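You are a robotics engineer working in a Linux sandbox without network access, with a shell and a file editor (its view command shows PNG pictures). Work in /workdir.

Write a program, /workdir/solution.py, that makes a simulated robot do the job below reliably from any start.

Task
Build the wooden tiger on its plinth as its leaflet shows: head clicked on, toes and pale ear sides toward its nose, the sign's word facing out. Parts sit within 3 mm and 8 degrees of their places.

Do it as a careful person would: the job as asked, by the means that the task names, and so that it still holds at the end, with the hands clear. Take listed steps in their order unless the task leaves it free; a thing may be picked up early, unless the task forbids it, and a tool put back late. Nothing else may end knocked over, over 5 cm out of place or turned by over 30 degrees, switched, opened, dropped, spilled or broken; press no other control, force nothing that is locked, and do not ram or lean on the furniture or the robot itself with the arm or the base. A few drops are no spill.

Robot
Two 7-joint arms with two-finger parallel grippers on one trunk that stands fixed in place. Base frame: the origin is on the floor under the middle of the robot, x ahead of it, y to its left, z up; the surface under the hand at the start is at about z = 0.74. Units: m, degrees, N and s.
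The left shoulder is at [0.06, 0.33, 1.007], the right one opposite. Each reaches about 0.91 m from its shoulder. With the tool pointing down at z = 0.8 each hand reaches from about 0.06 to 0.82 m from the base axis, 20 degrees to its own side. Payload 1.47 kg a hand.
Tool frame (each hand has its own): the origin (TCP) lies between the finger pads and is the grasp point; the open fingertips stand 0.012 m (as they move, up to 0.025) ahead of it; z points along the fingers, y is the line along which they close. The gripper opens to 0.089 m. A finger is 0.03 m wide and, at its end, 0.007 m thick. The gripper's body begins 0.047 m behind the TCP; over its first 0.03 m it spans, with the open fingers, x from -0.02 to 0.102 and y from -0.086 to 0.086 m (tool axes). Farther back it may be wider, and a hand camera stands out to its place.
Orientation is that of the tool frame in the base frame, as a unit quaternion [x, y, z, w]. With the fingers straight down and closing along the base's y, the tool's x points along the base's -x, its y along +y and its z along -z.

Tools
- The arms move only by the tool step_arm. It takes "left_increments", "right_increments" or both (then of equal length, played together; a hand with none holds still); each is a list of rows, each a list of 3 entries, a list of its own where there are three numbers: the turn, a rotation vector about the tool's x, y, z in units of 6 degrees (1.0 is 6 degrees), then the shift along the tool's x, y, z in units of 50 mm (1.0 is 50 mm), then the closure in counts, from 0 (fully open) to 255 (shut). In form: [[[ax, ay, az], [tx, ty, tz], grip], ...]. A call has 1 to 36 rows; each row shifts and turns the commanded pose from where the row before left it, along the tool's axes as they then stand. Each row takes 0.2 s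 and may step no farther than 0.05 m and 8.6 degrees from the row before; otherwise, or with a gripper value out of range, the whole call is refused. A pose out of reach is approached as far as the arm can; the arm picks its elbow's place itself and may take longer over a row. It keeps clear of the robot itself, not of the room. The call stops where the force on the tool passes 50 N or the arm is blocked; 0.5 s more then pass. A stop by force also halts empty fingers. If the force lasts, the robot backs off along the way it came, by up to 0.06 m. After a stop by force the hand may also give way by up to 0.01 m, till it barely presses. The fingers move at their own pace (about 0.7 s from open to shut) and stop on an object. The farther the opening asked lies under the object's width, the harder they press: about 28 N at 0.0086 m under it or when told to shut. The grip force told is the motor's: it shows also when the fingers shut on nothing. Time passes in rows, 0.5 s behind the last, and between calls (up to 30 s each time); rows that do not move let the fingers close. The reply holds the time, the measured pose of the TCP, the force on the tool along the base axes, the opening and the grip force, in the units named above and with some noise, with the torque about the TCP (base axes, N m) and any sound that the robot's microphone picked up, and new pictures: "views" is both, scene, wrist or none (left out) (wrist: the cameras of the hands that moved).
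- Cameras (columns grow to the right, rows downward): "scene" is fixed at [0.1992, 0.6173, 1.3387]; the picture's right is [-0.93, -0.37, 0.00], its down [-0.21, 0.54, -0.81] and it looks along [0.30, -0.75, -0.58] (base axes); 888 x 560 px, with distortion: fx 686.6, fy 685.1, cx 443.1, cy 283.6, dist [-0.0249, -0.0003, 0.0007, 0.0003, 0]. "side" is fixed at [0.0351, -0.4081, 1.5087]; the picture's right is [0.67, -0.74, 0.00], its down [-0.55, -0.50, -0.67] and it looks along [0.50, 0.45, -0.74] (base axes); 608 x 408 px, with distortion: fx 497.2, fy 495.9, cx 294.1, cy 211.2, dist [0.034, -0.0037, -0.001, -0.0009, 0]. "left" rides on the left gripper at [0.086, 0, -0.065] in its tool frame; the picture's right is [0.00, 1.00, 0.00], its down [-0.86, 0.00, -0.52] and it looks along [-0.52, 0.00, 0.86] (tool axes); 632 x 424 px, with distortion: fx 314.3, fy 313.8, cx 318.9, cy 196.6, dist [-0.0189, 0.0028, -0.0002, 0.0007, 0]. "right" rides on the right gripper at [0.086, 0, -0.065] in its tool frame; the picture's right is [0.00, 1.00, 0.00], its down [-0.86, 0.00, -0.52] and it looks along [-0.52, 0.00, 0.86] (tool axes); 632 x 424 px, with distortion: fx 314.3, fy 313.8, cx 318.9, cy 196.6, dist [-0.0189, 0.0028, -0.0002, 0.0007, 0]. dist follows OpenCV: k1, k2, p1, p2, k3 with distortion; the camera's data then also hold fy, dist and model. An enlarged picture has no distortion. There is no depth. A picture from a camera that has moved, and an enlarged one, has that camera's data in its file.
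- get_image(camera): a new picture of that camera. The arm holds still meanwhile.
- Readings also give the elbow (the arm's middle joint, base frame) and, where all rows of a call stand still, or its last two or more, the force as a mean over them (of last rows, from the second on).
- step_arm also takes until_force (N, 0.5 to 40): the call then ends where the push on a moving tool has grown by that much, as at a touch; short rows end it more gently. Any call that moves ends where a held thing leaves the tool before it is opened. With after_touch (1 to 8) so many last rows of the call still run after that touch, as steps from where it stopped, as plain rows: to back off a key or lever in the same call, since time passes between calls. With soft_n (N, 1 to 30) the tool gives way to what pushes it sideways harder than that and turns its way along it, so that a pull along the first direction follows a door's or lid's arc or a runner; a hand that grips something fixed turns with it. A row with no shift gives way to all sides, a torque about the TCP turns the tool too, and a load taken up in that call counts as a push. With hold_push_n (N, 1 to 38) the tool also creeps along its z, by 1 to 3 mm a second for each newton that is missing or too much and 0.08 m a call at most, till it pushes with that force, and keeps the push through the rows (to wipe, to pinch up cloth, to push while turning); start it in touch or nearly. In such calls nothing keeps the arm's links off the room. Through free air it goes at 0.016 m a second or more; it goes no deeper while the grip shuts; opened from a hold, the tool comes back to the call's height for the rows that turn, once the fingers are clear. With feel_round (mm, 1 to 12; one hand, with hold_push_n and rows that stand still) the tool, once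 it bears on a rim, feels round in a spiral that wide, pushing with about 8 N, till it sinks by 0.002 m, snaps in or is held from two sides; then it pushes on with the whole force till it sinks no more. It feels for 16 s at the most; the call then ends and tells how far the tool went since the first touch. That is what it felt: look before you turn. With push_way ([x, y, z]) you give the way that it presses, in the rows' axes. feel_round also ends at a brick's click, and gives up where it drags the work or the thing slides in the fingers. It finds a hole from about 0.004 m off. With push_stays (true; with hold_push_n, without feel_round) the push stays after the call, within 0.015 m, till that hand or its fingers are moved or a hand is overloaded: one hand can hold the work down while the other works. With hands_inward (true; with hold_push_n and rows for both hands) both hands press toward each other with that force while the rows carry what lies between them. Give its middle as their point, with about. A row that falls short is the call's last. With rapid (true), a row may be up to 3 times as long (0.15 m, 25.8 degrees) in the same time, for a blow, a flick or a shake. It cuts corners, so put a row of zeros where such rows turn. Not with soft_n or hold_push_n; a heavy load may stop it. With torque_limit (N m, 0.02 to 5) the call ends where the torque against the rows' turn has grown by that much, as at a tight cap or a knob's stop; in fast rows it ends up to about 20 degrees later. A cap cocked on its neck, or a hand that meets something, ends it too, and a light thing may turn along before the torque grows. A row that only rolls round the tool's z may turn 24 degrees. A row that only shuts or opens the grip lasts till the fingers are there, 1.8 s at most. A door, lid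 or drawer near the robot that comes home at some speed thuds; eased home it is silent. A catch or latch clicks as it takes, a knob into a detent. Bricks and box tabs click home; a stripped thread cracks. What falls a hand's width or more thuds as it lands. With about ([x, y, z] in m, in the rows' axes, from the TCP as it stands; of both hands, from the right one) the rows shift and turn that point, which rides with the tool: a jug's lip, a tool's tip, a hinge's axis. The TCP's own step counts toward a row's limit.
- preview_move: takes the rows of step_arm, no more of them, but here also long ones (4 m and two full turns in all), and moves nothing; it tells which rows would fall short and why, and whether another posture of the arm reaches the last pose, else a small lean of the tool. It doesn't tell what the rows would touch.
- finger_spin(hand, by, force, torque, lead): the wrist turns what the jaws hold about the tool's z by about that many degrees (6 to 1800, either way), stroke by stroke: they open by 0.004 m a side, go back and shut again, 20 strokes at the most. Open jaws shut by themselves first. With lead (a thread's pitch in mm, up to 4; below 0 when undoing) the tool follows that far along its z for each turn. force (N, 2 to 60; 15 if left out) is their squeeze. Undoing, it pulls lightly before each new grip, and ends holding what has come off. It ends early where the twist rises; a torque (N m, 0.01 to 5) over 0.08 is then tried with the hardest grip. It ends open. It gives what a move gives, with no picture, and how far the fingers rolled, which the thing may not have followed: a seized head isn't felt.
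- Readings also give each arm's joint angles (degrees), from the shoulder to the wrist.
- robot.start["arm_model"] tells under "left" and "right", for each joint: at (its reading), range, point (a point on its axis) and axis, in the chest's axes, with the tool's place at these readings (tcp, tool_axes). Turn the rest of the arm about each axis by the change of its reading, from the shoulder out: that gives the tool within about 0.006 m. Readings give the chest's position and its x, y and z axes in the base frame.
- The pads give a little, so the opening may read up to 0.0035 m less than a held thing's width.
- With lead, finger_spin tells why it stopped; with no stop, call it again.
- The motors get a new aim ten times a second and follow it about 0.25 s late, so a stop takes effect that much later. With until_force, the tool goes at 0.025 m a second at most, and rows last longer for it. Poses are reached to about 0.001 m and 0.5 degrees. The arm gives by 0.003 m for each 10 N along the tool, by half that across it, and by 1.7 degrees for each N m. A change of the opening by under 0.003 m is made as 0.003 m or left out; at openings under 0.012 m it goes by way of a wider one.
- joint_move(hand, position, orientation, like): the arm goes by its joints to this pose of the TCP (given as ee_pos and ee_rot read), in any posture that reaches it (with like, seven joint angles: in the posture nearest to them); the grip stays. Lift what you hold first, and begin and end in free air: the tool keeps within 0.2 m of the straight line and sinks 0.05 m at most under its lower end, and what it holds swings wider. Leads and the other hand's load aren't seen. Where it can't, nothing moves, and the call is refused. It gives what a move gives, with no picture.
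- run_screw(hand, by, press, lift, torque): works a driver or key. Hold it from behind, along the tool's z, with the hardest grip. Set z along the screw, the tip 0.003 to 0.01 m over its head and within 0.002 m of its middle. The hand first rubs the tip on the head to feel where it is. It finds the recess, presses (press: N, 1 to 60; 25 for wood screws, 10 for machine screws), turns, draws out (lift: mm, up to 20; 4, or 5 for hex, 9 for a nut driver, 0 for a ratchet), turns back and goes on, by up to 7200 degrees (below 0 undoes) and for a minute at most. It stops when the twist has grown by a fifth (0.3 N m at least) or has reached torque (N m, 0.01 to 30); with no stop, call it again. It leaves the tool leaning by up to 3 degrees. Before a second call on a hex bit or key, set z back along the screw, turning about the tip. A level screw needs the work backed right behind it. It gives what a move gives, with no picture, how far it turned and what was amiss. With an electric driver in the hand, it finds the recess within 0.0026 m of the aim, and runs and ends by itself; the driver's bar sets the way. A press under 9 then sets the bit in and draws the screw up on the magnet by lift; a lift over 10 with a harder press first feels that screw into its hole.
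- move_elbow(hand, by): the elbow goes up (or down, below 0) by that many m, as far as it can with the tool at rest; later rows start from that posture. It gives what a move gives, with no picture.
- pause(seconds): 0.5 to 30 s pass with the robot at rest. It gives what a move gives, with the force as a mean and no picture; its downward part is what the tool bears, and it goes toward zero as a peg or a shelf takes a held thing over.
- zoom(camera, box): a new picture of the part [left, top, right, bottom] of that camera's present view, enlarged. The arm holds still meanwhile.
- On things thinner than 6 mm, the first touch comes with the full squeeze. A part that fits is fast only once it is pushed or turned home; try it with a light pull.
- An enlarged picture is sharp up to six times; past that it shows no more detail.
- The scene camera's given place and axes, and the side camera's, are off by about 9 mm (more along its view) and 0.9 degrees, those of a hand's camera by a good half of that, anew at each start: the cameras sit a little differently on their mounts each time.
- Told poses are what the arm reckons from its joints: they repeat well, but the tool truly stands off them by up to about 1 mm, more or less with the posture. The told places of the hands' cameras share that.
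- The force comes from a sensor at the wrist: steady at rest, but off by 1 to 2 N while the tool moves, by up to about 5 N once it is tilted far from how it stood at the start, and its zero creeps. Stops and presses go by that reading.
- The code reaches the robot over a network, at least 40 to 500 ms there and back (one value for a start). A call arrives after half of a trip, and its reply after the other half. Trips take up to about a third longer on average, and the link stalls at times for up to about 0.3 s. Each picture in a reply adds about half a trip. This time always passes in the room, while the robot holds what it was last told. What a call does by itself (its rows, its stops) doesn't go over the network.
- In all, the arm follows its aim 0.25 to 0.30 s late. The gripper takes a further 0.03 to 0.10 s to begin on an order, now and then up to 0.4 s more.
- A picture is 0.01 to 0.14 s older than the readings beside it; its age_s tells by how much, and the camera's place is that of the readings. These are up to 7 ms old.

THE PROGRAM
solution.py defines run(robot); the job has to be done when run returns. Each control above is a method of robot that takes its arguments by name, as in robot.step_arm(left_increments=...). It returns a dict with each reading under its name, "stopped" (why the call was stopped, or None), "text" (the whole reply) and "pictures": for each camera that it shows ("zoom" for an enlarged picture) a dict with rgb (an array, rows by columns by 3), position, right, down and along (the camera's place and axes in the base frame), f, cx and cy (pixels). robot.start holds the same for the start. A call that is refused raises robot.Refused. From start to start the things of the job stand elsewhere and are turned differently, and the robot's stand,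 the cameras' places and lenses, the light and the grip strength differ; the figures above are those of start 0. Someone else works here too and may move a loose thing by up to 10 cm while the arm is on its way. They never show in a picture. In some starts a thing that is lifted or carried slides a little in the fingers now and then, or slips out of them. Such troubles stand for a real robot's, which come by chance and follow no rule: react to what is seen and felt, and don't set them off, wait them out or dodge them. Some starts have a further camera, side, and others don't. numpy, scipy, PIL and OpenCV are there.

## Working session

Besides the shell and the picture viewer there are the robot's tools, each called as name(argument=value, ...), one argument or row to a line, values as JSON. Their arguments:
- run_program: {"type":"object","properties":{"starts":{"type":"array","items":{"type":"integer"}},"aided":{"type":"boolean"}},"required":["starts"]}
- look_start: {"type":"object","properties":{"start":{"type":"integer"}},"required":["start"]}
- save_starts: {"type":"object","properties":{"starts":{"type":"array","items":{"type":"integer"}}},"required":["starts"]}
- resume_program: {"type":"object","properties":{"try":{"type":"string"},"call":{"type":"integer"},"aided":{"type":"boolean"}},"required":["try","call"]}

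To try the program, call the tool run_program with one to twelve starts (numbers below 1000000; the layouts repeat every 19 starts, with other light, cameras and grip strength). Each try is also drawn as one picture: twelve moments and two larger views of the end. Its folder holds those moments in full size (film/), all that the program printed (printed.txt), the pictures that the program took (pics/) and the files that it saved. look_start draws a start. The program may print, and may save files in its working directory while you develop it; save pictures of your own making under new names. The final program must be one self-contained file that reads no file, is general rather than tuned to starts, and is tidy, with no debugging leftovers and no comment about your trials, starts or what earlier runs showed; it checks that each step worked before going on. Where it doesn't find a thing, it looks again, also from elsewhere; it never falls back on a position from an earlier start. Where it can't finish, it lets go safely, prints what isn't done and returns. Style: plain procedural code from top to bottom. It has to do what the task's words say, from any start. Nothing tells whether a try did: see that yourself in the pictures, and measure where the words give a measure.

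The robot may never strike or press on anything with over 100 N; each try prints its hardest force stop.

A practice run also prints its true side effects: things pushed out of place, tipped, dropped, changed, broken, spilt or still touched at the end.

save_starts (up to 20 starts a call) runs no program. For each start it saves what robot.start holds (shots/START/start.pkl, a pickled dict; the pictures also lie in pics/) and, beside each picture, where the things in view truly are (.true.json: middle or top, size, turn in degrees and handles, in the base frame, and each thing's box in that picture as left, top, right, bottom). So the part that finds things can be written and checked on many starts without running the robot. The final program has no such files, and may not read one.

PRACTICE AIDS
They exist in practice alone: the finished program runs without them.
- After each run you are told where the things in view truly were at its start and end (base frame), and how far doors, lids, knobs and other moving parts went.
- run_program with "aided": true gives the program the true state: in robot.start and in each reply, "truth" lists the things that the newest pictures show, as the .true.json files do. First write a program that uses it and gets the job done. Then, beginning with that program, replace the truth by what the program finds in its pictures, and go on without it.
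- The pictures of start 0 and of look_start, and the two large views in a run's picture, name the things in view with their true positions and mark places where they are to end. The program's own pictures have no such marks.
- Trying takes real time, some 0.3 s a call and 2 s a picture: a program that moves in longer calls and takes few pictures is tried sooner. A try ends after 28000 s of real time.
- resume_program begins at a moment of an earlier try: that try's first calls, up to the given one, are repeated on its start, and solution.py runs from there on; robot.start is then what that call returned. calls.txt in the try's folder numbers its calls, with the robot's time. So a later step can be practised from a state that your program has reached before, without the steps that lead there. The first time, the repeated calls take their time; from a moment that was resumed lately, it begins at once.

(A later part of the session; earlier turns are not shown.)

```bash
cd /workdir; cat dev/p7_plan.py
```

```text
# ---------------------------------------------------------------- choosing grasps

# Where the pads may pinch a part: the middle (mm), the lines along which they may close,
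# the width there (mm) and a cost for being second choice.
ROUND = [about(Z, angle) @ X for angle in range(0, 180, 15)]
LEG_ENDS = [((0, 0, 8), [Y], 24, 1.5), ((0, 0, 8), [X], 36, 1.5), ((6, 0, 64), ROUND, 8, 2), ((6, 0, 34.5), [Z], 69, 3)]
PINCHES = {
    "front leg": [((6, 0, 52), ROUND, 21.6, 0), ((6, 0, 36), ROUND, 20.6, 1.5)] + LEG_ENDS,
    "hind leg": [((6, 0, 49), ROUND, 28, 0), ((6, 0, 39), ROUND, 28, 1.5)] + LEG_ENDS,
    "body": [((x, 0, z), [Y], 56, abs(x) / 25 + (z < 30)) for x in (-24, -12, 0, 12, 24) for z in (15, 35)]
            + [((x, y, 26), [Z], 52, abs(x) / 25) for x in (0, 24, 40) for y in (-10, 10)],
    "ruff": [((0, 0, 7.4), ROUND, 48.8, 0)]
            + [(centre, [Z], 14.8, 1) for centre in ring(14, (0, 0, 7.4))[::2]],
    "head": [((0, 0, z), [Y], 56, cost) for z, cost in ((29, 0), (36, 0.5), (12, 1))]
            + [((6, y, 23), [Z], 46, 0.5) for y in (-12, 12)] + [((0, y, 33), [X], 50, 1.5) for y in (-12, 0, 12)],
    "ear": [((0, 0, 27), [X], 7.8, 0), ((0, 0, 22.6), [Y], 22.6, 1), ((0, 0, 1.5), [Y], 10, 1),
            ((0, 0, 1.5), [X], 6, 1), ((0, 0, 17), [Z], 33.9, 1.5)],
    "tail": [((0, 0, 15), [X], 15.9, 0), ((2.2, 0, 34.5), [about(Y, 13) @ X], 15.6, 1), ((17, 0, 69), [Y], 12, 0),
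             ((20, 0, 81), ROUND[::2], 12, 1.5), ((0, 0, 15), ROUND[1:], 15.9, 1)],
    "sign": [((0, 0, 27), [X], 70, 0), ((0, 0, 17), [X], 70, 1)] + [((x, 0, 24), [Y], 6, 0.5) for x in (-20, 0, 20)]
            + [((x, 0, 17), [Z], 34, 0.5) for x in (-32, -20, 0, 20, 32)],
}
STAND_OFF = 0.075  # how far from a grasp the hand stops to look


@functools.lru_cache(2)
def grasps(kind):
    """The ways to pinch a part, each with the tool's pose in the part's frame, the width, the opening and a cost."""
    found, downs = [], np.array([-T[2, :3] for T in rest_poses(kind)])
    depths = (13, 8, 4.5) + {"ear": (1.6,), "sign": (1.6,), "tail": (3,)}.get(kind, ())
    for pinch, (centre, lines, width, cost) in enumerate(PINCHES[kind]):
        for line, flip, angle in itertools.product(lines, (1, -1), range(0, 360, 15)):
            along = about(line, angle) @ unit(np.cross(line, X if line[2] > 0.9 else Z))
            axes = np.c_[np.cross(flip * line, along), flip * line, along]
            down = downs[(downs @ along).argmax()]
            if down @ along > 0.97:
                axes = turn(np.cross(along, down)) @ axes
            for depth, side, spread in itertools.product(depths, (0, -8, 8), (14, 7, 4)):
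                origin = np.array(centre) / 1000 + axes @ (side / 1000, 0, depth / 1000 - fingertip(width / 1000))
                found.append({"tool": pose(origin, axes), "pinch": pinch, "width": width / 1000,
                              "opening": min((width + spread) / 1000, OPEN),
                              "cost": cost + (13 - depth) / 22 + (depth < 2) + abs(side) / 16 + (2 - spread / 7) ** 2})
    return found


def closes_cleanly(kind, grasp):
    """Whether the hand closes on a part only where it is meant to."""
    if "clean" not in grasp:
        points = apply(inverse(grasp["tool"]), SKINS[kind])
        grasp["clean"] = (distance_to(finger_shape(grasp["width"]), points).min() > -0.0006
                         and distance_to(PALM, points).min() > 0.006)
    return grasp["clean"]


def slant(grasp, T):
    return lean(-T[:3, :3] @ grasp["tool"][:3, 2])


def crowding(kind, grasp, T, way, points):
    """Cost of how near the hand comes to things at a grasp and on its way out; infinite if it is too near."""
    if not closes_cleanly(kind, grasp):
        return np.inf
    G, own = T @ grasp["tool"], apply(T, SKINS[kind])
    fingers, palm = clearance(finger_shape(grasp["width"]), G, points, 0.01), 0.03
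    if fingers < 0.0012:
        return np.inf
    points = np.r_[points, own]
    for back in (0, 0.012, 0.035, STAND_OFF):
        fingers = min(fingers, clearance(finger_shape(grasp["opening"]), shifted(G, way * back), points, 0.01))
        palm = min(palm, clearance(PALM, shifted(G, way * back), points, 0.03))
        if fingers < 0.0012 or palm < 0.004:
            return np.inf
    return 3 * max(0, 1 - fingers / 0.005) ** 2 + 4 * (1 - palm / 0.03) ** 2


def strain(hand, G, way, points, spare=0.03):
    """Cost of the arm's posture at a tool pose; infinite unless it can back off from there with reach to spare."""
    angles = posture(hand, G)
    if angles is None or posture(hand, shifted(G, way * (STAND_OFF + spare)), angles) is None:
        return np.inf
    room = arm_clearance(hand, angles, points)
    cramped = max(0, angles[3] - 155) / 20 + max(0, 70 - angles[3]) / 30 + max(0, abs(angles[6]) - 150) / 20
    return np.inf if room < 0.005 else max(0, 1 - room / 0.04) + cramped + abs(angles[2]) / 60


def cheapest(options, further, count=1):
    """The best of some (cost, option) pairs once a further cost, which is slow to work out, is added."""
    best = []
    for cost, option in sorted(options, key=lambda pair: pair[0]):
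        if len(best) == count and cost >= best[-1][0]:
            break
        cost += further(option)
        if cost < np.inf:
            best = sorted(best + [(cost, option)], key=lambda pair: pair[0])[:count]
    return best


def station(kind, T, without=None, spare=0.03):
    """A function that gives the cost of a hand's grasp on a part that rests at T."""
    points, T = obstacles(without), shifted(T, max(0, state["table"] - outline_of(kind, T)[:, 2].min()) * Z)
    near = points[np.linalg.norm(points - middle_of(kind, T), axis=1) < 0.3]
    far, known = thinned(points, 0.02), {}

    def cost(hand, grasp):
        if id(grasp) not in known:
            known[id(grasp)] = crowding(kind, grasp, T, Z, near)
        return known[id(grasp)] + (known[id(grasp)] < np.inf and strain(hand, T @ grasp["tool"], Z, far, spare))
    return cost


def upright_grasps(kind, T, hands):
    """(cost, (hand, grasp)) pairs for the grasps that come from above on a part at T."""
    return [(grasp["cost"] + (angle / 25) ** 1.5 + 0.1 * (T[1, 3] * side_of(hand) < 0), (hand, grasp))
            for grasp in grasps(kind) if (angle := slant(grasp, T)) < 48 for hand in hands]


def varied_grasps(kind, T, hand, cost):
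    """The few best (cost, (hand, grasp)) pairs for each place at which a part at T can be pinched."""
    options = upright_grasps(kind, T, [hand])
    groups = [[pair for pair in options if pair[1][1]["pinch"] == pinch] for pinch in range(len(PINCHES[kind]))]
    count = max(8, 70 // len(groups))
    return [pair for group in groups for pair in cheapest(group, lambda option: cost(*option), count)]


def passing_cost(kind, given, taken):
    """Cost of two hands holding a part at once, of the one coming and of the other going."""
    aloft, cost = pose(2 * Z), 0.0
    for moving, staying in ((taken, given), (given, taken)):
        if "skin" not in staying:
            staying["skin"] = apply(aloft @ staying["tool"], skin(finger_shape(staying["width"]) + PALM, 0.004))
        cost += crowding(kind, moving, aloft, -moving["tool"][:3, 2], staying["skin"])
        if cost == np.inf:
            break
    return cost


def meeting(kind, giver, given, taken):
    """The best (cost, pose) at which a part can pass from one hand to the other, or None."""
    first, second = given["tool"][:3], taken["tool"][:3]
    across = unit(first[:, 2] - second[:, 2])
    along = first[:, 2] + second[:, 2] - 0.1 * (first[:, 0] + second[:, 0])
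    along = unit(along - across * (along @ across) + 1e-6 * np.cross(across, first[:, 1] + first[:, 0]))
    inward = -side_of(giver) * Y
    level = np.c_[-Z, inward, np.cross(-Z, inward)] @ np.c_[along, across, np.cross(along, across)].T
    points, options = thinned(obstacles(), 0.012), []
    for x, y, z, yaw, tilt in grid((0.36, 0.46), (-0.12, 0, 0.12), (0.1, 0.17, 0.27), (-25, 0, 25), (-70, -35, 0, 30)):
        R = about(Z, yaw) @ about(Y, tilt) @ level
        T = pose((x, y, state["table"] + z) - R @ bounds(kind).mean(0), R)
        options.append((abs(y) * 2 + z * 3 + abs(yaw) / 80 + abs(tilt) / 100, T))

    def further(T):
        cost, balls = 0.0, []
        for hand, grasp in ((giver, given), (other(giver), taken)):
            G = T @ grasp["tool"]
            solids = PALM + finger_shape(grasp["opening"])
            if min(clearance(solids, shifted(G, -back * G[:3, 2]), points) for back in (0, STAND_OFF)) < 0.035:
                return np.inf
            cost += strain(hand, G, -G[:3, 2], points)
            if cost == np.inf:
                return cost
            balls.append(arm_balls(hand, posture(hand, G)))
        return cost if cKDTree(balls[0]).query(balls[1])[0].min() > 0.16 else np.inf
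    return next(iter(cheapest(options, further)), None)


def plan_passing(kind, givers, goal):
    """The best way to bring a part to its goal by way of the other hand, from (cost, (hand, grasp)) pairs.

    Gives the cost, the giving hand, its grasp, the other hand's grasp and the pose where they meet, or None.
    """
    at_goal, options = station(kind, goal), []
    for hand in {hand for _, (hand, _) in givers}:
        takers = varied_grasps(kind, goal, other(hand), at_goal)
        options += [(cost + more, (hand, given, taken))
                    for cost, (giver, given) in givers for more, (_, taken) in takers
                    if giver == hand and given["tool"][:3, 2] @ taken["tool"][:3, 2] < 0.4]
    plans = []
    for cost, (hand, given, taken) in cheapest(options, lambda option: passing_cost(kind, *option[1:]), 4):
        place = meeting(kind, hand, given, taken)
        if place:
            plans.append((cost + place[0], hand, given, taken, place[1]))
    return min(plans, key=lambda plan: plan[0], default=None)


def plan_transfer(part, goal):
    """The cost, the hand and the grasp with which a part is best taken up for its goal, or None.

    It goes there directly or by way of the other hand. Failing that, or with no goal, it is only moved.
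    """
    kind, T = part["kind"], part["pose"]
    at_rest, plans = station(kind, T, part), []
    if goal is not None:
        at_goal = station(kind, goal, part)
        direct = [(cost + (slant(grasp, goal) / 25) ** 1.5, (hand, grasp))
                  for cost, (hand, grasp) in upright_grasps(kind, T, HANDS)
                  if slant(grasp, T) < 40 and slant(grasp, goal) < 48]
        best = cheapest(direct, lambda option: (cost := at_goal(*option)) + (cost < np.inf and at_rest(*option)))
        plans = [(cost, *option) for cost, option in best]
    if not plans or plans[0][0] > 9:
        givers = [pair for hand in HANDS for pair in varied_grasps(kind, T, hand, at_rest)]
        plans += [(cost + 14, *option) for cost, option in givers]
        passing = goal is not None and plan_passing(kind, givers, goal)
        if passing:
            plans.append((passing[0] + 4, *passing[1:3]))
    return min(plans, key=lambda plan: plan[0], default=None)


def plan_setting_down(hand, grasp, kind):
    """A pose on a free piece of the table at which a held part can be left, or None."""
    points, reach = obstacles(), size_of(kind) / 2
    spots = state["bare"][::3]
    room = cKDTree(points[:, :2]).query(spots[:, :2])[0] - reach
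    costs = 60 * np.maximum(0, 0.06 - room) + 3 * np.linalg.norm(spots[:, :2] - (0.45, 0.15 * side_of(hand)), axis=1)
    as_held = pose(axes=Rotation.align_vectors([-Z], [grasp["tool"][:3, 2]])[0].as_matrix())
    as_held = shifted(as_held, -apply(as_held, corners(SHAPES[kind]))[:, 2].min() * Z)
    options = [(costs[k] + (slant(grasp, rest) / 25) ** 1.5 + 4 * (rest is as_held),
                pose(spots[k], about(Z, yaw)) @ rest)
               for rest in rest_poses(kind) + [as_held] if slant(grasp, rest) < 50
               for k in np.argsort(costs)[:60] if room[k] > 0.01 for yaw in range(0, 360, 45)]
    solids, points = PALM + finger_shape(grasp["opening"]), thinned(points)

    def further(T):
        room = min(clearance(solids, shifted(T @ grasp["tool"], lift * Z), points) for lift in (0.012, STAND_OFF))
        return np.inf if room < 0.008 else strain(hand, T @ grasp["tool"], Z, points)
    return next((T for _, T in cheapest(options, further)), None)
```

```bash
cd /workdir; cat dev/p8_build.py
```

```text
# ---------------------------------------------------------------- handling

def look_in_hand(hand, reach):
    """Measure how the held part sits in the fingers, where it may have slid or swung.

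    Tells whether it is as the picture shows, as far as other parts let it be seen.
    """
    load = state["load"][hand]
    kind, T = load["part"]["kind"], tool(hand) @ load["held"]
    view = snap(hand, np.r_[outline_of(kind, T), outline_of(kind, shifted(T, -reach * Z))])
    others, down = fingers_in(view) + neighbours(kind, T), -view["tool"][2, :3] * (1, 0, 1)
    if support(view, SHAPES[kind], T, others)[1] < 0.3 * support(view, SHAPES[kind], T, fingers_in(view))[1]:
        return True
    stiffness, pads = prior((0.003, 0.0005, 0.003), (1.5, 5, 4)), (fingertip(load["width"]) - 0.006) * Z

    def fitted(start, within=0.001):
        held = fit(SHAPES[kind], [(view, view["tool"], others)], start, stiffness, within)
        return held, *support(view, SHAPES[kind], view["tool"] @ held, others)
    stayed = fitted(load["held"])
    moved = first_good(fitted(nudged(load["held"], np.r_[drop * down, np.radians(angle) * Y], pads), reach)
                       for angle in (0, -15, 15, -35, 35) for drop in (0, 0.008))
    held, share, _ = moved if moved[1] > stayed[1] + 0.03 else stayed
    if kind == "sign":
        held, share, _ = fitted(inverse(view["tool"]) @ by_its_word(view, view["tool"] @ held, others))
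    if share > 0.55:
        load["held"] = held
    return share > 0.55


def take(hand, part, grasp, way, others=()):
    """Close the fingers on a part, coming at it against the direction way and steering by pictures."""
    kind, views = part["kind"], []
    set_fingers(hand, grasp["opening"])
    outside = shifted(part["pose"] @ grasp["tool"], way * STAND_OFF)
    travel(hand, outside)
    try:
        for reach, least in ((0.006, 0.5 if kind == "sign" else GOOD_FIT), (0.002, 0.45)):
            views.append(snap(hand, outline_of(kind, part["pose"])))
            part["pose"] = measure(part, views, reach, least, sink=0.004 if others else 0.0015, others=others)
            G = part["pose"] @ grasp["tool"]
            G = shifted(G, max(0, 0.0015 - clearance(finger_shape(grasp["width"]), G, np.zeros((0, 3)))) * Z)
            if len(views) == 1:
                outside = shifted(G, way * STAND_OFF)
                slide(hand, shifted(G, way * 0.045))
            if apart(tool(hand), G)[0] > 0.0008:
                slide(hand, G, 0.005, touch=True, until_force=7)
            if apart(tool(hand), G)[0] > 0.003:
                raise Mishap(f"the fingers met something on their way to the {kind}")
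        held = inverse(tool(hand)) @ part["pose"]
        gap = set_fingers(hand, 0)
        if not -0.0055 < gap - grasp["width"] < 0.003:
            raise Mishap(f"the fingers did not close on the {kind} as they should")
    except Mishap:
        grasp["cost"] += 1
        set_fingers(hand, grasp["opening"])
        slide(hand, outside, 0.02)
        raise
    held = shifted(held, -(held @ grasp["tool"])[1, 3] * Y)
    state["load"][hand] = {"part": part, "held": held, "width": gap, "opening": grasp["opening"], "misses": 0}
    part["pose"] = None


def let_go(hand, way):
    """Open the fingers and back off along a direction."""
    load, state["load"][hand] = state["load"][hand], None
    set_fingers(hand, load["opening"])
    slide(hand, shifted(tool(hand), way * STAND_OFF), 0.02)


def measure_left(hand, part, reach, **options):
    """Note the pose of a part that a hand has let go of, from where the hand is if the part shows from there."""
    kind, T = part["kind"], part["pose"]
    hidden = shown(planned_view(hand, tool(hand)), kind, T, neighbours(kind, T, part)) < 0.3
    view = hidden and look_at(kind, T, part) or snap(hand, outline_of(kind, T))
    part["pose"] = measure(part, [view], reach, **options)


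def lower_and_let_go(hand):
    """Leave the held part on whatever lies under it."""
    slide(hand, shifted(tool(hand), (state["table"] - tool(hand)[2, 3]) * Z), 0.005, touch=True, until_force=4)
    let_go(hand, Z)


def present_grasp(hand):
    load = state["load"][hand]
    return {"tool": inverse(load["held"]), "width": load["width"], "opening": load["opening"], "clean": True}


def set_aside(hand):
    """Put the held part down on a free piece of the table."""
    load = state["load"][hand]
    part = load["part"]
    T = plan_setting_down(hand, present_grasp(hand), part["kind"])
    if T is None:
        raise Mishap(f"there is no free place for the {part['kind']}")
    park(other(hand))
    carry(hand, shifted(T, 0.04 * Z) @ inverse(load["held"]))
    look_in_hand(hand, 0.005)
    slide(hand, shifted(T, 0.025 * Z) @ inverse(load["held"]), 0.01)
    slide(hand, shifted(T, -0.01 * Z) @ inverse(load["held"]), 0.0015, touch=True, until_force=4)
    part["pose"] = T
    let_go(hand, Z)
    measure_left(hand, part, 0.006)


def pass_over(giver, goal):
    """Pass the held part to the other hand, in a grasp that suits its goal. Tells whether there was a way to."""
    taker, load = other(giver), state["load"][giver]
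    part = load["part"]
    for _ in range(3):
        plan = plan_passing(part["kind"], [(0, (giver, present_grasp(giver)))], goal)
        if plan is None:
            return False
        *_, grasp, T = plan
        planned = load["held"]
        park(taker)
        carry(giver, T @ inverse(planned))
        if not look_in_hand(giver, 0.005):
            return False
        if passing_cost(part["kind"], present_grasp(giver), grasp) < np.inf and apart(planned, load["held"])[1] < 10:
            break
    part["pose"] = tool(giver) @ load["held"]
    try:
        take(taker, part, grasp, -(part["pose"] @ grasp["tool"])[:3, 2],
             [(body, tool(giver)) for body in PALM + finger_shape(load["width"])])
    finally:
        part["pose"] = None
    let_go(giver, -tool(giver)[:3, 2])
    return True


# ---------------------------------------------------------------- building

# Where to tap for a hole that is not quite at its measured place, in two rounds: close round it, then farther out.
TAPS = (ring(0.0008, 0)[[0, 12, 4, 16, 8, 20]], ring(0.0015, 0)[1::2])


def goal_of(step):
    _, host, place, _ = STEPS[step]
    return part_called(host)["pose"] @ pose(np.array(place) / 1000)


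def built(step):
    return next((part for part in state["parts"] if part["step"] == step), None)


def in_place(step, T):
    """Whether a part is in its place, allowing for the error of a single look. An unclicked head stands proud."""
    middle = bounds(STEPS[step][0]).mean(0)
    off = apply(T, middle) - apply(goal_of(step), middle)
    angle = lean(T[:3, 2]) if step == RUFF else apart(T, goal_of(step))[1]
    return np.linalg.norm(off[:2]) < 0.0045 and abs(off[2]) < 0.003 and angle < 7


def suits(hand, step):
    """Whether a hand can put its part in place as it holds it now."""
    grasp, goal = present_grasp(hand), goal_of(step)
    return slant(grasp, goal) < 52 and station(STEPS[step][0], goal, spare=0.005)(hand, grasp) < np.inf


def sighting_place(hand, G, host):
    """A tool pose near G from which the held part hides little of the part that is to take it."""
    kind, points = host["kind"], thinned(obstacles())
    others, near = neighbours(kind, host["pose"], host), posture(hand, G)
    options = []
    for shift in grid((-0.12, -0.08, -0.04, 0, 0.04), (-0.12, -0.06, 0, 0.06, 0.12), (0.01, 0.04, 0.07)):
        stance = shifted(G, about(Z, heading(G[:3, 0])) @ shift)
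        seen = shown(planned_view(hand, stance), kind, host["pose"], others)
        options.append((2 * np.linalg.norm(shift) - np.sqrt(seen), stance))

    def further(stance):
        angles = posture(hand, stance, near)
        return np.inf if angles is None else 60 * max(0, 0.02 - swing_clearance(hand, angles, angles, points))
    return next((stance for _, stance in cheapest(options, further)), G)


def settle(hand, T):
    """Move the held part to a pose, and on till its foot stands truly there."""
    held = state["load"][hand]["held"]
    for _ in range(4):
        slide(hand, T @ inverse(held), 0.003)
        if np.linalg.norm(((tool(hand) @ held) - T)[:2, 3]) < 0.00025:
            break


def press(hand, force):
    """Push straight down up to a force, which the arm meets with about a millimetre of give for each newton."""
    return slide(hand, shifted(tool(hand), -(0.001 * force + 0.002) * Z), 0.001, touch=True, until_force=force)


def correct_depth(hand, excess):
    """Note that the held part hangs lower than it seemed to. Pictures err along the camera's line of sight."""
    load = state["load"][hand]
    T = tool(hand) @ load["held"]
    sight = sight_line(planned_view(hand, tool(hand)), T[:3, 3])
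    way = np.r_[sight[:2] / max(sight[2], np.linalg.norm(sight[:2])), 1]
    load["held"] = inverse(tool(hand)) @ shifted(T, -excess * way)


def push_home(hand, step, taps):
    """Lower the held part into its place, tapping round for it where it lands on the rim. Tells whether it went in."""
    goal, load, depth = goal_of(step), state["load"][hand], STEPS[step][3] / 1000
    inside = depth - (0.0017 if step == HEAD else 0.0035)

    def height():
        return (tool(hand) @ load["held"] - goal)[2, 3]

    def tap(offset, top):
        aim = goal @ pose(offset)
        settle(hand, shifted(aim, (top + 0.002) * Z))
        slide(hand, shifted(aim, -0.003 * Z) @ inverse(load["held"]), 0.0007, touch=True, until_force=4)
    tap(0 * Z, depth)
    if depth + 0.0018 < height() < depth + 0.009:
        correct_depth(hand, height() - depth - 0.0007)
        tap(0 * Z, height())
    for offset in taps:
        if height() > inside:
            tap(offset, max(height(), depth))
    if step != HEAD and 0.001 < height() < inside:
        press(hand, 8)
    return height() < (inside if step == HEAD else 0.003)


def click_head(hand, force):
    """Press the head on with the shut fingertips, since it would slide in a grip. Tells whether it clicked."""
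    head = part_called("head")
    across = head["pose"][:3, :3] @ X * np.sign(tool(hand)[:3, 0] @ head["pose"][:3, 0])
    top = apply(head["pose"], (0, 0, bounds("head")[1, 2] + fingertip(0)))
    G = pose(top, downward(heading(across)))
    travel(hand, shifted(G, 0.05 * Z))
    set_fingers(hand, 0)
    slide(hand, shifted(G, 0.006 * Z), 0.01)
    slide(hand, shifted(G, -0.006 * Z), 0.001, touch=True, until_force=4)
    replies = [press(hand, force), slide(hand, shifted(G, 0.06 * Z), 0.01)]
    set_fingers(hand, OPEN)
    return any("snap" in str(reply.get("heard")) for reply in replies)


def mount(hand, step):
    """Put the held part in its place, and see that it sits there."""
    kind, host_kind, _, depth = STEPS[step]
    load, host, views = state["load"][hand], part_called(host_kind), []
    part = load["part"]

    def over(height):
        return shifted(goal_of(step), (depth / 1000 + height) * Z) @ inverse(load["held"])
    park(other(hand))
    carry(hand, sighting_place(hand, over(0.02), host))
    for reach in (0.006, 0.003):
        if not look_in_hand(hand, reach) or not suits(hand, step):
            load["misses"] += 1
            return
        views.insert(0, snap(hand, outline_of(host_kind, host["pose"])))
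        set_pose(host, measure(host, views, reach, tilt=0.5))
        if len(views) == 1:
            travel(hand, over(0.012))
    if not push_home(hand, step, TAPS[load["misses"] % 2]):
        load["misses"] += 1
        slide(hand, over(0.02), 0.005)
        return
    if step == HEAD:
        press(hand, 11)
    part["pose"], clicked = goal_of(step), False
    let_go(hand, Z)
    for force in (26, 38) if step == HEAD else ():
        if not clicked:
            measure_left(hand, part, 0.008, sink=0.008)
            clicked = click_head(hand, force)
            part["pose"] = goal_of(step)
    measure_left(hand, part, 0.004, sink=0.003)
    if not clicked and not in_place(step, part["pose"]):
        raise Mishap(f"the {kind} does not sit in its place")
    part["step"] = step
    set_pose(part, part["pose"])


def loose():
    return [part for part in located() if part["step"] is None and part["kind"] not in BASES]


def litter():
    """The loose parts that have fallen onto the plinth, the topmost first."""
    plinth, found = part_called("plinth")["pose"], []
    for part in loose() if plinth is not None else ():
        local = apply(inverse(plinth) @ part["pose"], SKINS[part["kind"]])
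        if (np.abs(local[:, :2]) < bounds("plinth")[1, :2]).all(1).any():
            found.append(part)
    return sorted(found, key=lambda part: -middle_of(part["kind"], part["pose"])[2])


def blocked(step):
    """Whether a fallen part lies where a step's part has to go."""
    return any(clearance(SHAPES[STEPS[step][0]], shifted(goal_of(step), lift * Z), outline) < 0.004
               for outline in [apply(part["pose"], SKINS[part["kind"]]) for part in litter()] for lift in (0, 0.03))


def fetch(step):
    """Pick up the part for a step, but first whatever has fallen onto the plinth."""
    kind = None if step is None else STEPS[step][0]
    for parts in [[part] for part in litter()] + [[part for part in loose() if part["kind"] == kind]]:
        plans = [(plan, part) for part in parts
                 if (plan := plan_transfer(part, goal_of(step) if part["kind"] == kind else None))]
        if plans:
            (_, hand, grasp), part = min(plans, key=lambda pair: pair[0][0])
            park(other(hand))
            take(hand, part, grasp, Z)
            slide(hand, shifted(tool(hand), 0.02 * Z), 0.01)
            return
    raise Mishap(f"there is no way to take up the {kind or 'fallen part'}")


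def holder():
    return next((hand for hand in HANDS if state["load"][hand]), None)


def advance(step):
    """Do the next thing that a step needs, or with no step, clear the plinth."""
    hand = holder()
    load = state["load"].get(hand)
    if load is None:
        fetch(step)
    elif step is None or load["part"]["kind"] != STEPS[step][0] or load["misses"] > 3 or blocked(step):
        set_aside(hand)
    elif suits(hand, step):
        mount(hand, step)
    elif not (look_in_hand(hand, 0.005) and pass_over(hand, goal_of(step))):
        set_aside(hand)


def confirm(part):
    """Look whether a part is still where it was and faces the same way. Forget its place if it has gone."""
    kind = part["kind"]
    view = None if part["pose"] is None else look_at(kind, part["pose"], part)
    if view is not None:
        near = measure(part, [view], 0.005, 0, sink=0.002)
        T, share, _ = best_twin(kind, near, view, part, 1.15)
        if share < GOOD_FIT or part["step"] is not None and not sits(part["step"], T):
            part["step"] = None
        set_pose(part, T if share >= GOOD_FIT else None)


def sits(step, T):
    """Whether a part is on the tiger, as far as a look from afar can tell."""
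    distance, angle = apart(T, built(step)["pose"], bounds(STEPS[step][0]).mean(0))
    return distance < 0.007 and (step == RUFF or angle < 9)


def inspect():
    """Look over the tiger, but for the parts that later ones hold down."""
    for step in reversed(range(len(STEPS))):
        if built(step) and not (step in LEGS and built(BODY) or step in (BODY, RUFF) and built(HEAD)):
            confirm(built(step))


def adopt():
    """Count the loose parts that are found sitting in their places as put on."""
    for step, (kind, host, *_) in enumerate(STEPS):
        if not built(step) and not missing(["plinth"]) and (host == "plinth" or part_called(host)["step"] is not None):
            for part in located():
                if part["kind"] == kind and part["step"] is None and in_place(step, part["pose"]):
                    part["step"] = step
                    set_pose(part, part["pose"])


def find_base(base, volumes):
    """Find the plinth or the stand. If it shows nowhere, it is still in its place, under something that fell."""
    last = base["pose"]
    confirm(base)
    find_standing([[base["kind"]]], volumes)
    if base["pose"] is None:
        set_pose(base, last)


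def take_stock():
    """Find out where every part is, and look again from elsewhere for those that are missing."""
    for hand in 2 * HANDS:
        if tool(hand)[2, 3] < 0.99:
            slide(hand, raised(tool(hand), 1.0), touch=True)
    for variant in range(3):
        views = survey(variant)
        state["calibrated"] = state["calibrated"] or set_up_cameras(views)
        if not state["calibrated"]:
            continue
        map_clutter(views)
        volumes = colour_volumes(views)
        for kind in BASES:
            find_base(part_called(kind), volumes)
        if variant == 0:
            for part in loose():
                confirm(part)
            inspect()
        find_in_stand()
        if "background" in state and missing():
            find_fallen(views, volumes)
        find_standing(SEARCH_ORDER, volumes)
        map_clutter(views)
        if "background" not in state:
            state["background"] = strange_volume(views)
        if not missing():
            break
    adopt()


def next_step():
    """The first step that is still to do and has its part at hand, or None. The head and all under it come first."""
    for step, (kind, *_) in enumerate(STEPS):
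        if not built(step):
            unused = [part for part in state["parts"] if part["kind"] == kind and part["step"] is None]
            if len(unused) > len(missing([kind])) and not missing(["plinth"]):
                return step
            if step <= HEAD:
                break
    return None


def begin(robot):
    start = robot.start
    state.clear()
    state.update(
        robot=robot, readings=dict(start), table=0.74, clutter=np.zeros((0, 3)), calibrated=False, mishaps=0,
        chest=pose(start["chest position"], np.transpose(start["chest axes"])),
        arm={hand: {key: np.array(value, float) for key, value in start["arm_model"][hand].items()} for hand in HANDS},
        camera=dict.fromkeys(HANDS, CAMERA), offset=dict.fromkeys(HANDS, np.eye(4)), opening=dict.fromkeys(HANDS, OPEN),
        counts=dict.fromkeys(HANDS, 0), load=dict.fromkeys(HANDS),
        parts=[{"kind": kind, "pose": None, "step": None} for kind in BASES + tuple(step[0] for step in STEPS)])
    state["lens"] = {hand: make_view(hand, start["pictures"][hand]) for hand in HANDS}


def finish():
    """Put down what the hands still hold, take them clear and say what is not done."""
    for hand, action in itertools.product(HANDS, (set_aside, lower_and_let_go, park)):
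        try:
            if state["load"][hand] or action is park:
                action(hand)
        except Mishap as what:
            print(f"At the end, {what}.")
    undone = [STEPS[step][0] for step in range(len(STEPS)) if not built(step)]
    print(f"Not put on: {', '.join(undone)}." if undone else "The tiger is built.")


def run(robot):
    begin(robot)
    unsure = True
    for _ in range(120):
        try:
            if unsure:
                take_stock()
                unsure = False
            if next_step() is None and not litter() and not holder():
                break
            advance(next_step())
            if next_step() is None and not holder():
                inspect()
                unsure = bool(missing())
        except Mishap as what:
            print(f"Taking stock, since {what}.")
            unsure, state["mishaps"] = True, state["mishaps"] + 1
            if state["mishaps"] > 12:
                break
    finish()
```

```bash
cd /workdir; cat dev/p0_head.py dev/log.py; awk -F'[][ ]' '$2>=287 && $2<=420' runs/021_start28/log.txt | grep -v "^\S* \S*     [lr] " | cut -c1-170
```

```text
"""Build the wooden tiger on its plinth, in the order of its leaflet."""
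import functools
import itertools

import cv2
import numpy as np
from scipy import ndimage, sparse
from scipy.spatial import ConvexHull, cKDTree
from scipy.spatial.transform import Rotation

HANDS = ("left", "right")
X, Y, Z = np.eye(3)
state = {}


class Mishap(Exception):
    """Something went otherwise than planned, and the robot has to take stock."""


# ---------------------------------------------------------------- poses

def pose(position=(0, 0, 0), axes=np.eye(3)):
    T = np.eye(4)
    T[:3, :3] = axes
    T[:3, 3] = position
    return T


def turn(vector):
    """Rotation matrix of a rotation vector in radians."""
    return cv2.Rodrigues(np.asarray(vector, float))[0]


def about(axis, degrees):
    return turn(np.asarray(axis) * np.radians(degrees))


def turn_vector(axes):
    return Rotation.from_matrix(axes).as_rotvec()


def inverse(T):
    return pose(-T[:3, :3].T @ T[:3, 3], T[:3, :3].T)


def apply(T, points):
    return np.asarray(points) @ T[:3, :3].T + T[:3, 3]


def shifted(T, shift):
    return pose(T[:3, 3] + shift, T[:3, :3])


def raised(T, height):
    return shifted(T, max(0, height - T[2, 3]) * Z)


def nudged(T, twist, centre):
    """T, turned by twist[3:] about centre and shifted by twist[:3]."""
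    R = turn(twist[3:])
    return pose(centre + twist[:3] - R @ centre, R) @ T


def apart(A, B, point=(0, 0, 0)):
    """Distance (m) at a point of their frame, and angle (degrees), between two poses."""
    angle = np.degrees(np.linalg.norm(turn_vector(A[:3, :3].T @ B[:3, :3])))
    return np.linalg.norm(apply(A, point) - apply(B, point)), angle


def heading(vector):
    return np.degrees(np.arctan2(vector[1], vector[0]))


def lean(vector):
    """Degrees between a unit vector and straight up."""
    return np.degrees(np.arccos(np.clip(vector[2], -1, 1)))


def wrap(degrees):
    return (degrees + 180) % 360 - 180


def unit(vector):
    return vector / max(np.linalg.norm(vector), 1e-12)


def grid(*values):
    return np.stack(np.meshgrid(*values, indexing="ij"), -1).reshape(-1, len(values)).astype(float)


def downward(yaw, pitch=0):
    """Tool axes with the camera's side at this heading and the fingers tipped toward it."""
    return about(Z, yaw) @ about(X, 180) @ about(Y, pitch)


# ======== practice logging only
import pickle, time, copy, traceback, resource
LOG = dict(events=[], views=[], lines=[], calls=0, t0=time.time())
def note(*a):
    LOG["lines"].append("[%d %.0fs] " % (LOG["calls"], state["readings"]["time"]) + " ".join(str(x) for x in a))
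def f1(v, n=1): return "(" + " ".join("%.*f" % (n, x) for x in np.ravel(v)) + ")"
def dd(A, B, kind=None):
    m = bounds(kind).mean(0) if kind else np.zeros(3)
    return f1((apply(B, m) - apply(A, m)) * 1e3) + f1(np.degrees(turn_vector(B[:3, :3] @ A[:3, :3].T)))
def frozen():
    return copy.deepcopy({k: v for k, v in state.items() if k not in ("robot", "readings", "lens", "clutter", "bare", "background")})
def wrapped(name):
    def deco(w):
        orig = globals()[name]
        globals()[name] = lambda *a, **k: w(orig, *a, **k)
    return deco
@wrapped("call")
def _(o, name, **k):
    try: r = o(name, **k)
    except Exception as e: note("REFUSED", name, k if name != "step_arm" else "", [f1(reading(h, "joint angles"), 0) for h in HANDS], e); raise
    LOG["calls"] += 1
    if r.get("truth"): LOG["truth"] = r["truth"]
    if name == "step_arm":
        h = "left" if "left_increments" in k else "right"
        opt = {a[:7]: b for a, b in k.items() if "incr" not in a and a != "push_way"}
        if opt and opt != {"until_f": 7} or r["stopped"] or r.get("heard"):
            extra = [l for l in r["text"].split("\n") if not l.startswith(("time", "left", "right", "chest", "stopped in"))]
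            note("   ", h[0], opt, "rel", f1((tool(h)[:3, 3] - LOG.get("home", 0)) * 1e3), "F", f1(reading(h, "ft_force")), f1(reading(h, "torque"), 2), "gap", r[h + "_finger_gap"], "TOUCH" if "as much as was asked" in (r["stopped"] or "") else (r["stopped"] or "")[17:120], extra or "")
    elif r.get("stopped") or r.get("heard"): note("STOP", name, r["stopped"], r.get("heard"), [f1(tool(h)[:3, 3] * 1e3, 0) for h in HANDS])
    return r
@wrapped("make_view")
def _(o, hand, picture):
    v = o(hand, picture); v["n"] = len(LOG["views"])
    LOG["views"].append(dict(hand=hand, pic=dict(picture, rgb=cv2.imencode(".png", picture["rgb"])[1]), state=frozen(), readings={k: v for k, v in state["readings"].items() if k.startswith(("left", "right", "time"))}, call=LOG["calls"], view=v if len(LOG["views"]) < 12 else dict(tool=v["tool"]), truth=LOG.get("truth")))
    return v
@wrapped("refit")
def _(o, kind, T, views, reach, *a, **k):
    r = o(kind, T, views, reach, *a, **k)
    LOG["events"].append(("refit", kind, T, [v["n"] for v in views], reach, r))
    if not LOG.get("quiet"): note("  refit", kind, [v["n"] for v in views], dd(T, r[0], kind), "%.2f %d" % r[1:])
    return r
@wrapped("identify")
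def _(o, guesses):
    n, before = len(LOG["events"]), len(missing()); LOG["quiet"] = True
    try: o(guesses)
    finally: LOG["quiet"] = False
    E = LOG["events"][n:]
    if E:
        best = max(E[-24:], key=lambda e: (e[5][1] - .45) * e[5][2]); rivals = [e for e in E if e[1] != best[1] or apart(e[5][0], best[5][0])[1] > 15 and best[1] != "ruff"]
        rv = max(rivals, key=lambda e: (e[5][1] - .45) * e[5][2]) if rivals else None
        note("identify", best[1], best[3], len(E) - 1, f1(middle_of(best[1], best[5][0]) * 1e3, 0), "yaw %.0f" % heading(best[5][0][:3, 0]), "%.2f %d" % best[5][1:], "rival %s %.2f %d" % (rv[1], *rv[5][1:]) if rv else "", "OK" if len(missing()) < before else "rejected")
@wrapped("search_round")
def _(o, centre, radius):
    n = len(LOG["views"]); before = [p for p in missing()]; LOG["best"] = []; r = o(centre, radius)
    got = [p for p in before if p["pose"] is not None]
    if len(LOG["views"]) > n: note("search", f1(centre * 1e3, 0), "r %.0f" % (radius * 1e3), list(range(n, len(LOG["views"]))), r, LOG["best"], [(p["kind"], f1(middle_of(p["kind"], p["pose"]) * 1e3, 0), f1(p["pose"][2, :3], 2)) for p in got])
    return r
@wrapped("best_free_fit")
def _(o, kind, guesses, views):
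    R = o(kind, guesses, views)
    for r in [R]:
        LOG["best"].append("%s %.2f" % (kind, r[1]))
        for v in views: LOG["events"].append(("refit", kind, r[0], [v["n"]], 0, (r[0], r[1] + .0001 * len(views), 0)))
    return R
@wrapped("measure")
def _(o, part, views, *a, **k):
    if LOG.get("quiet"): return o(part, views, *a, **k)
    n = len(LOG["events"]); LOG["quiet"] = True; T = part["pose"]
    try: return o(part, views, *a, **k)
    finally:
        LOG["quiet"] = False; E = LOG["events"][n:]; b = max(E, key=lambda e: e[5][1] + .04 * (e is E[0]))
        note("  measure", part["kind"], b[3], dd(T, b[5][0], part["kind"]), "%.2f %d" % b[5][1:], "x%d" % len(E) if len(E) > 1 else "")
@wrapped("confirm")
def _(o, part):
    n = len(LOG["events"]); LOG["quiet"] = True; T, step = part["pose"], part["step"]
    try: return o(part)
    finally:
        LOG["quiet"] = False; E = LOG["events"][n:]
        if E: note("  confirm", part["kind"], step, E[0][3], "GONE" if part["pose"] is None else dd(T, part["pose"], part["kind"]), " ".join("%.2f/%d" % e[5][1:] for e in E[-len(twins(part["kind"])):][:4]), "UNBUILT" if step != part["step"] else "")
        elif T is not None: note("  confirm", part["kind"], "NO VIEW")
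@wrapped("set_up_cameras")
def _(o, views):
    LOG["quiet"] = True; r = o(views); LOG["quiet"] = False
    note("cameras", r, "table %.1f" % (state["table"] * 1e3)); return r
@wrapped("first_good")
def _(o, fits):
    r = o(fits); LOG["support"] = r[1]; return r
@wrapped("look_in_hand")
def _(o, hand, *a):
    L = state["load"][hand]; A = L["held"]; LOG["support"] = -1
    try: return o(hand, *a)
    finally: note("  in hand", [len(LOG["views"]) - 1], dd(A, L["held"], L["part"]["kind"]), "%.2f" % LOG["support"])
@wrapped("take")
def _(o, hand, part, grasp, *a):
    note("take", hand, part["kind"], f1(grasp["tool"][:3, 3] * 1e3, 0), "slant %.0f" % slant(grasp, part["pose"]), "cost %.1f" % grasp["cost"])
    o(hand, part, grasp, *a); note("  gap %.1f of %.1f" % (state["opening"][hand] * 1e3, grasp["width"] * 1e3))
@wrapped("push_home")
def _(o, hand, step, *a):
    home = goal_of(step) @ inverse(state["load"][hand]["held"]); note("push", STEPS[step][0], "home", f1(home[:3, 3] * 1e3)); LOG["home"] = home[:3, 3]
    r = o(hand, step, *a); note("  pushed", STEPS[step][0], dd(home, tool(hand))); return r
@wrapped("mount")
def _(o, hand, step):
    o(hand, step); G = goal_of(step); p = built(step)
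    if p: note("MOUNTED", step, STEPS[step][0], dd(np.eye(4), inverse(G) @ p["pose"], p["kind"]))
@wrapped("set_aside")
def _(o, hand): note("SET ASIDE", hand); o(hand)
@wrapped("pass_over")
def _(o, hand, goal): note("PASS", hand); r = o(hand, goal); note("  passed", r); return r
@wrapped("plan_transfer")
def _(o, part, goal):
    t = time.process_time(); r = o(part, goal); note("  plan", part["kind"], r and "%.1f" % r[0], "cpu %.0f" % (time.process_time() - t)); return r
@wrapped("follow")
def _(o, hand, poses, **k):
    if state["load"][hand] and len(poses) > 3 and not k and np.linalg.norm((poses[-1] - poses[0])[:2, 3]) > .02:
        r = o(hand, poses); note("  low way", f1([(G[2, 3] - poses[0][2, 3]) * 1e3 for G in poses], 0), "off", dd(poses[-1], tool(hand))); return r
    return o(hand, poses, **k)
@wrapped("correct_depth")
def _(o, hand, e): note("  DEPTH %.1f" % (e * 1e3)); o(hand, e)
@wrapped("find_way")
def _(o, hand, goal):
    r = o(hand, goal)
    if r[0] < 0.015: note("  tight way", hand, "%.0f" % (r[0] * 1e3))
    return r
_print = print
def print(*a):
    note("PRINT", *a); _print("[%d]" % LOG["calls"], *[str(x)[:110] for x in a])
@wrapped("run")
def _(o, robot):
    try: o(robot)
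    except Exception: note(traceback.format_exc()); _print(traceback.format_exc()[-400:])
    finally:
        for v in LOG["views"]: v["tool"] = v.pop("view")["tool"]
        open("log.txt", "w").write("\n".join(LOG["lines"]) + "\n")
        pickle.dump(dict(readings={k: v for k, v in state["readings"].items() if k.startswith(("left", "right", "time"))}, views=LOG["views"], events=LOG["events"], state=dict(frozen(), clutter=state["clutter"], bare=state.get("bare"), background=state.get("background")), start={k: v for k, v in robot.start.items() if k != "pictures"}), open("log.pkl", "wb"))
        _print("built", sum(p["step"] is not None for p in state["parts"]), "calls", LOG["calls"], "cpu %.0f" % time.process_time(), "MB %d" % (resource.getrusage(0).ru_maxrss / 1024))
[287 436s] PRINT Taking stock, since the ear slipped out of the fingers.
[310 483s]   confirm plinth None [91] (1.7 2.3 -0.5)(-0.1 -0.8 -0.0) 0.85/1413 0.45/1293 
[312 486s]   confirm stand None [92] (-0.1 -0.4 0.6)(0.3 0.2 -0.1) 0.93/720 0.74/783 
[314 488s]   confirm tail None [93] (-0.2 1.5 -0.5)(0.2 0.1 0.2) 0.98/408 
[316 490s]   confirm sign None [94] (0.4 0.1 -0.2)(0.3 -0.1 -0.0) 0.91/584 0.91/580 
[318 494s]   confirm ear 7 [95] (1.5 -2.1 -1.5)(0.2 -0.1 -0.0) 0.79/268 0.78/174 
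[319 494s]   confirm head 6 [96] (1.8 -2.3 1.1)(-0.1 0.6 0.2) 0.95/565 
[321 498s] identify ear [97] 5 (526 -155 763) yaw 98 0.24 138 rival ear 0.16 210 rejected
[322 498s] identify ear [98] 5 (533 -205 763) yaw 101 0.09 134 rival ear 0.08 206 rejected
[326 506s] search (523 -178 758) r 38 [99, 100] True ['ear 0.93', 'ear 0.84'] [('ear', '(524 -183 759)', '(1.00 -0.07 0.02)')]
[326 506s]   plan ear None cpu 2
[326 506s] PRINT Taking stock, since there is no way to take up the ear.
[349 556s]   confirm plinth None [109] (0.6 0.5 -1.5)(0.3 0.7 0.2) 0.78/1271 0.45/1199 
[351 560s]   confirm stand None [110] (0.4 -1.0 -0.9)(-0.3 0.1 -0.0) 0.95/736 0.82/762 
[352 560s]   confirm ear None [111] (0.5 -0.4 -0.5)(-4.5 -3.6 -1.5) 0.97/178 0.61/283 
[354 562s]   confirm tail None [112] (0.3 -0.3 0.2)(0.1 -0.3 0.0) 0.96/400 
[356 566s]   confirm sign None [113] (-0.3 -0.4 -0.8)(-0.4 0.0 -0.2) 0.99/1160 0.99/1160 
[358 573s]   confirm ear 7 [114] (-2.5 3.1 -0.9)(0.9 0.7 1.9) 1.00/123 0.60/204 
[359 573s]   confirm head 6 [115] (-2.9 1.9 0.1)(-0.1 -0.4 -0.3) 0.98/366 
[359 573s]   plan ear 9.3 cpu 4
[359 573s] take right ear (23 0 -6) slant 4 cost 3.0
[362 582s]   measure ear [116] (-2.0 2.7 0.2)(-2.3 -1.8 0.9) 0.93 347 
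[365 586s]   measure ear [116, 117] (0.4 -0.9 0.2)(7.0 -0.3 -0.4) 0.83 397 x6
[367 589s]   gap 10.0 of 10.0
[369 590s]   in hand [118] (0.8 0.5 -1.3)(0.1 1.0 1.2) 0.94
[369 590s] PASS right
[370 596s]   low way (0 0 0 0 8 32 57 81 100 100 100) off (-0.6 -0.6 -0.8)(0.0 0.0 0.0)
[373 598s]   in hand [119] (0.3 0.0 -0.3)(0.1 0.0 0.5) 0.93
[373 598s] take left ear (0 0 44) slant 46 cost 0.2
[376 602s]   measure ear [120] (2.3 1.0 3.0)(0.5 0.1 2.0) 0.91 248 
[379 606s]   measure ear [120, 121] (-1.0 -1.3 -1.6)(-0.3 -0.8 2.7) 0.94 251 
[381 608s]   gap 8.0 of 7.8
[383 611s]   passed True
[386 616s]   in hand [122] (-0.6 -0.2 0.4)(-0.3 0.1 0.6) 0.93
[387 616s]   measure head [123] (-0.1 -2.5 1.4)(0.0 -0.2 -0.1) 0.91 647 
[391 619s]   in hand [124] (-0.2 0.0 0.2)(-0.1 0.2 0.2) 0.97
[392 619s]   measure head [125, 123] (-0.0 -0.1 0.2)(-0.1 0.1 -0.0) 0.91 647 
[392 619s] push ear home (438.7 57.5 958.0)
[394 626s]   pushed ear (-0.2 -0.1 -0.2)(-0.0 0.3 0.3)
[397 629s]   measure ear [126] (0.1 -0.5 -0.0)(0.3 -0.1 0.7) 0.98 240 
[397 629s] MOUNTED 8 ear (0.5 0.1 -0.0)(0.1 0.3 0.7)
[397 629s]   plan tail 10.1 cpu 15
[398 646s] take right tail (6 22 11) slant 24 cost 2.0
[403 655s]   measure tail [127] (-1.1 0.0 -0.7)(-0.4 0.1 -0.1) 0.96 408 
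[406 659s]   measure tail [127, 128] (0.1 -0.0 -0.1)(-0.5 -0.6 0.1) 0.97 422 
[407 661s]   gap 16.0 of 15.9
[409 662s]   in hand [129] (0.0 0.3 0.1)(-0.3 0.6 -0.3) 0.95
[409 662s] PASS right
[410 669s]   low way (0 25 50 75 100 98 97 97) off (-1.4 -1.2 -0.4)(-0.1 -0.1 0.0)
[414 678s]   in hand [130] (-0.4 -0.1 0.0)(-0.1 -0.9 -0.1) 0.90
[414 678s] take left tail (17 0 81) slant 61 cost 0.0
[417 682s]   measure tail [131] (0.9 -1.8 2.5)(0.5 -1.5 -0.9) 0.98 384 
[420 686s]   measure tail [131, 132] (0.3 1.2 0.2)(0.1 -0.3 -1.0) 0.93 369 
```

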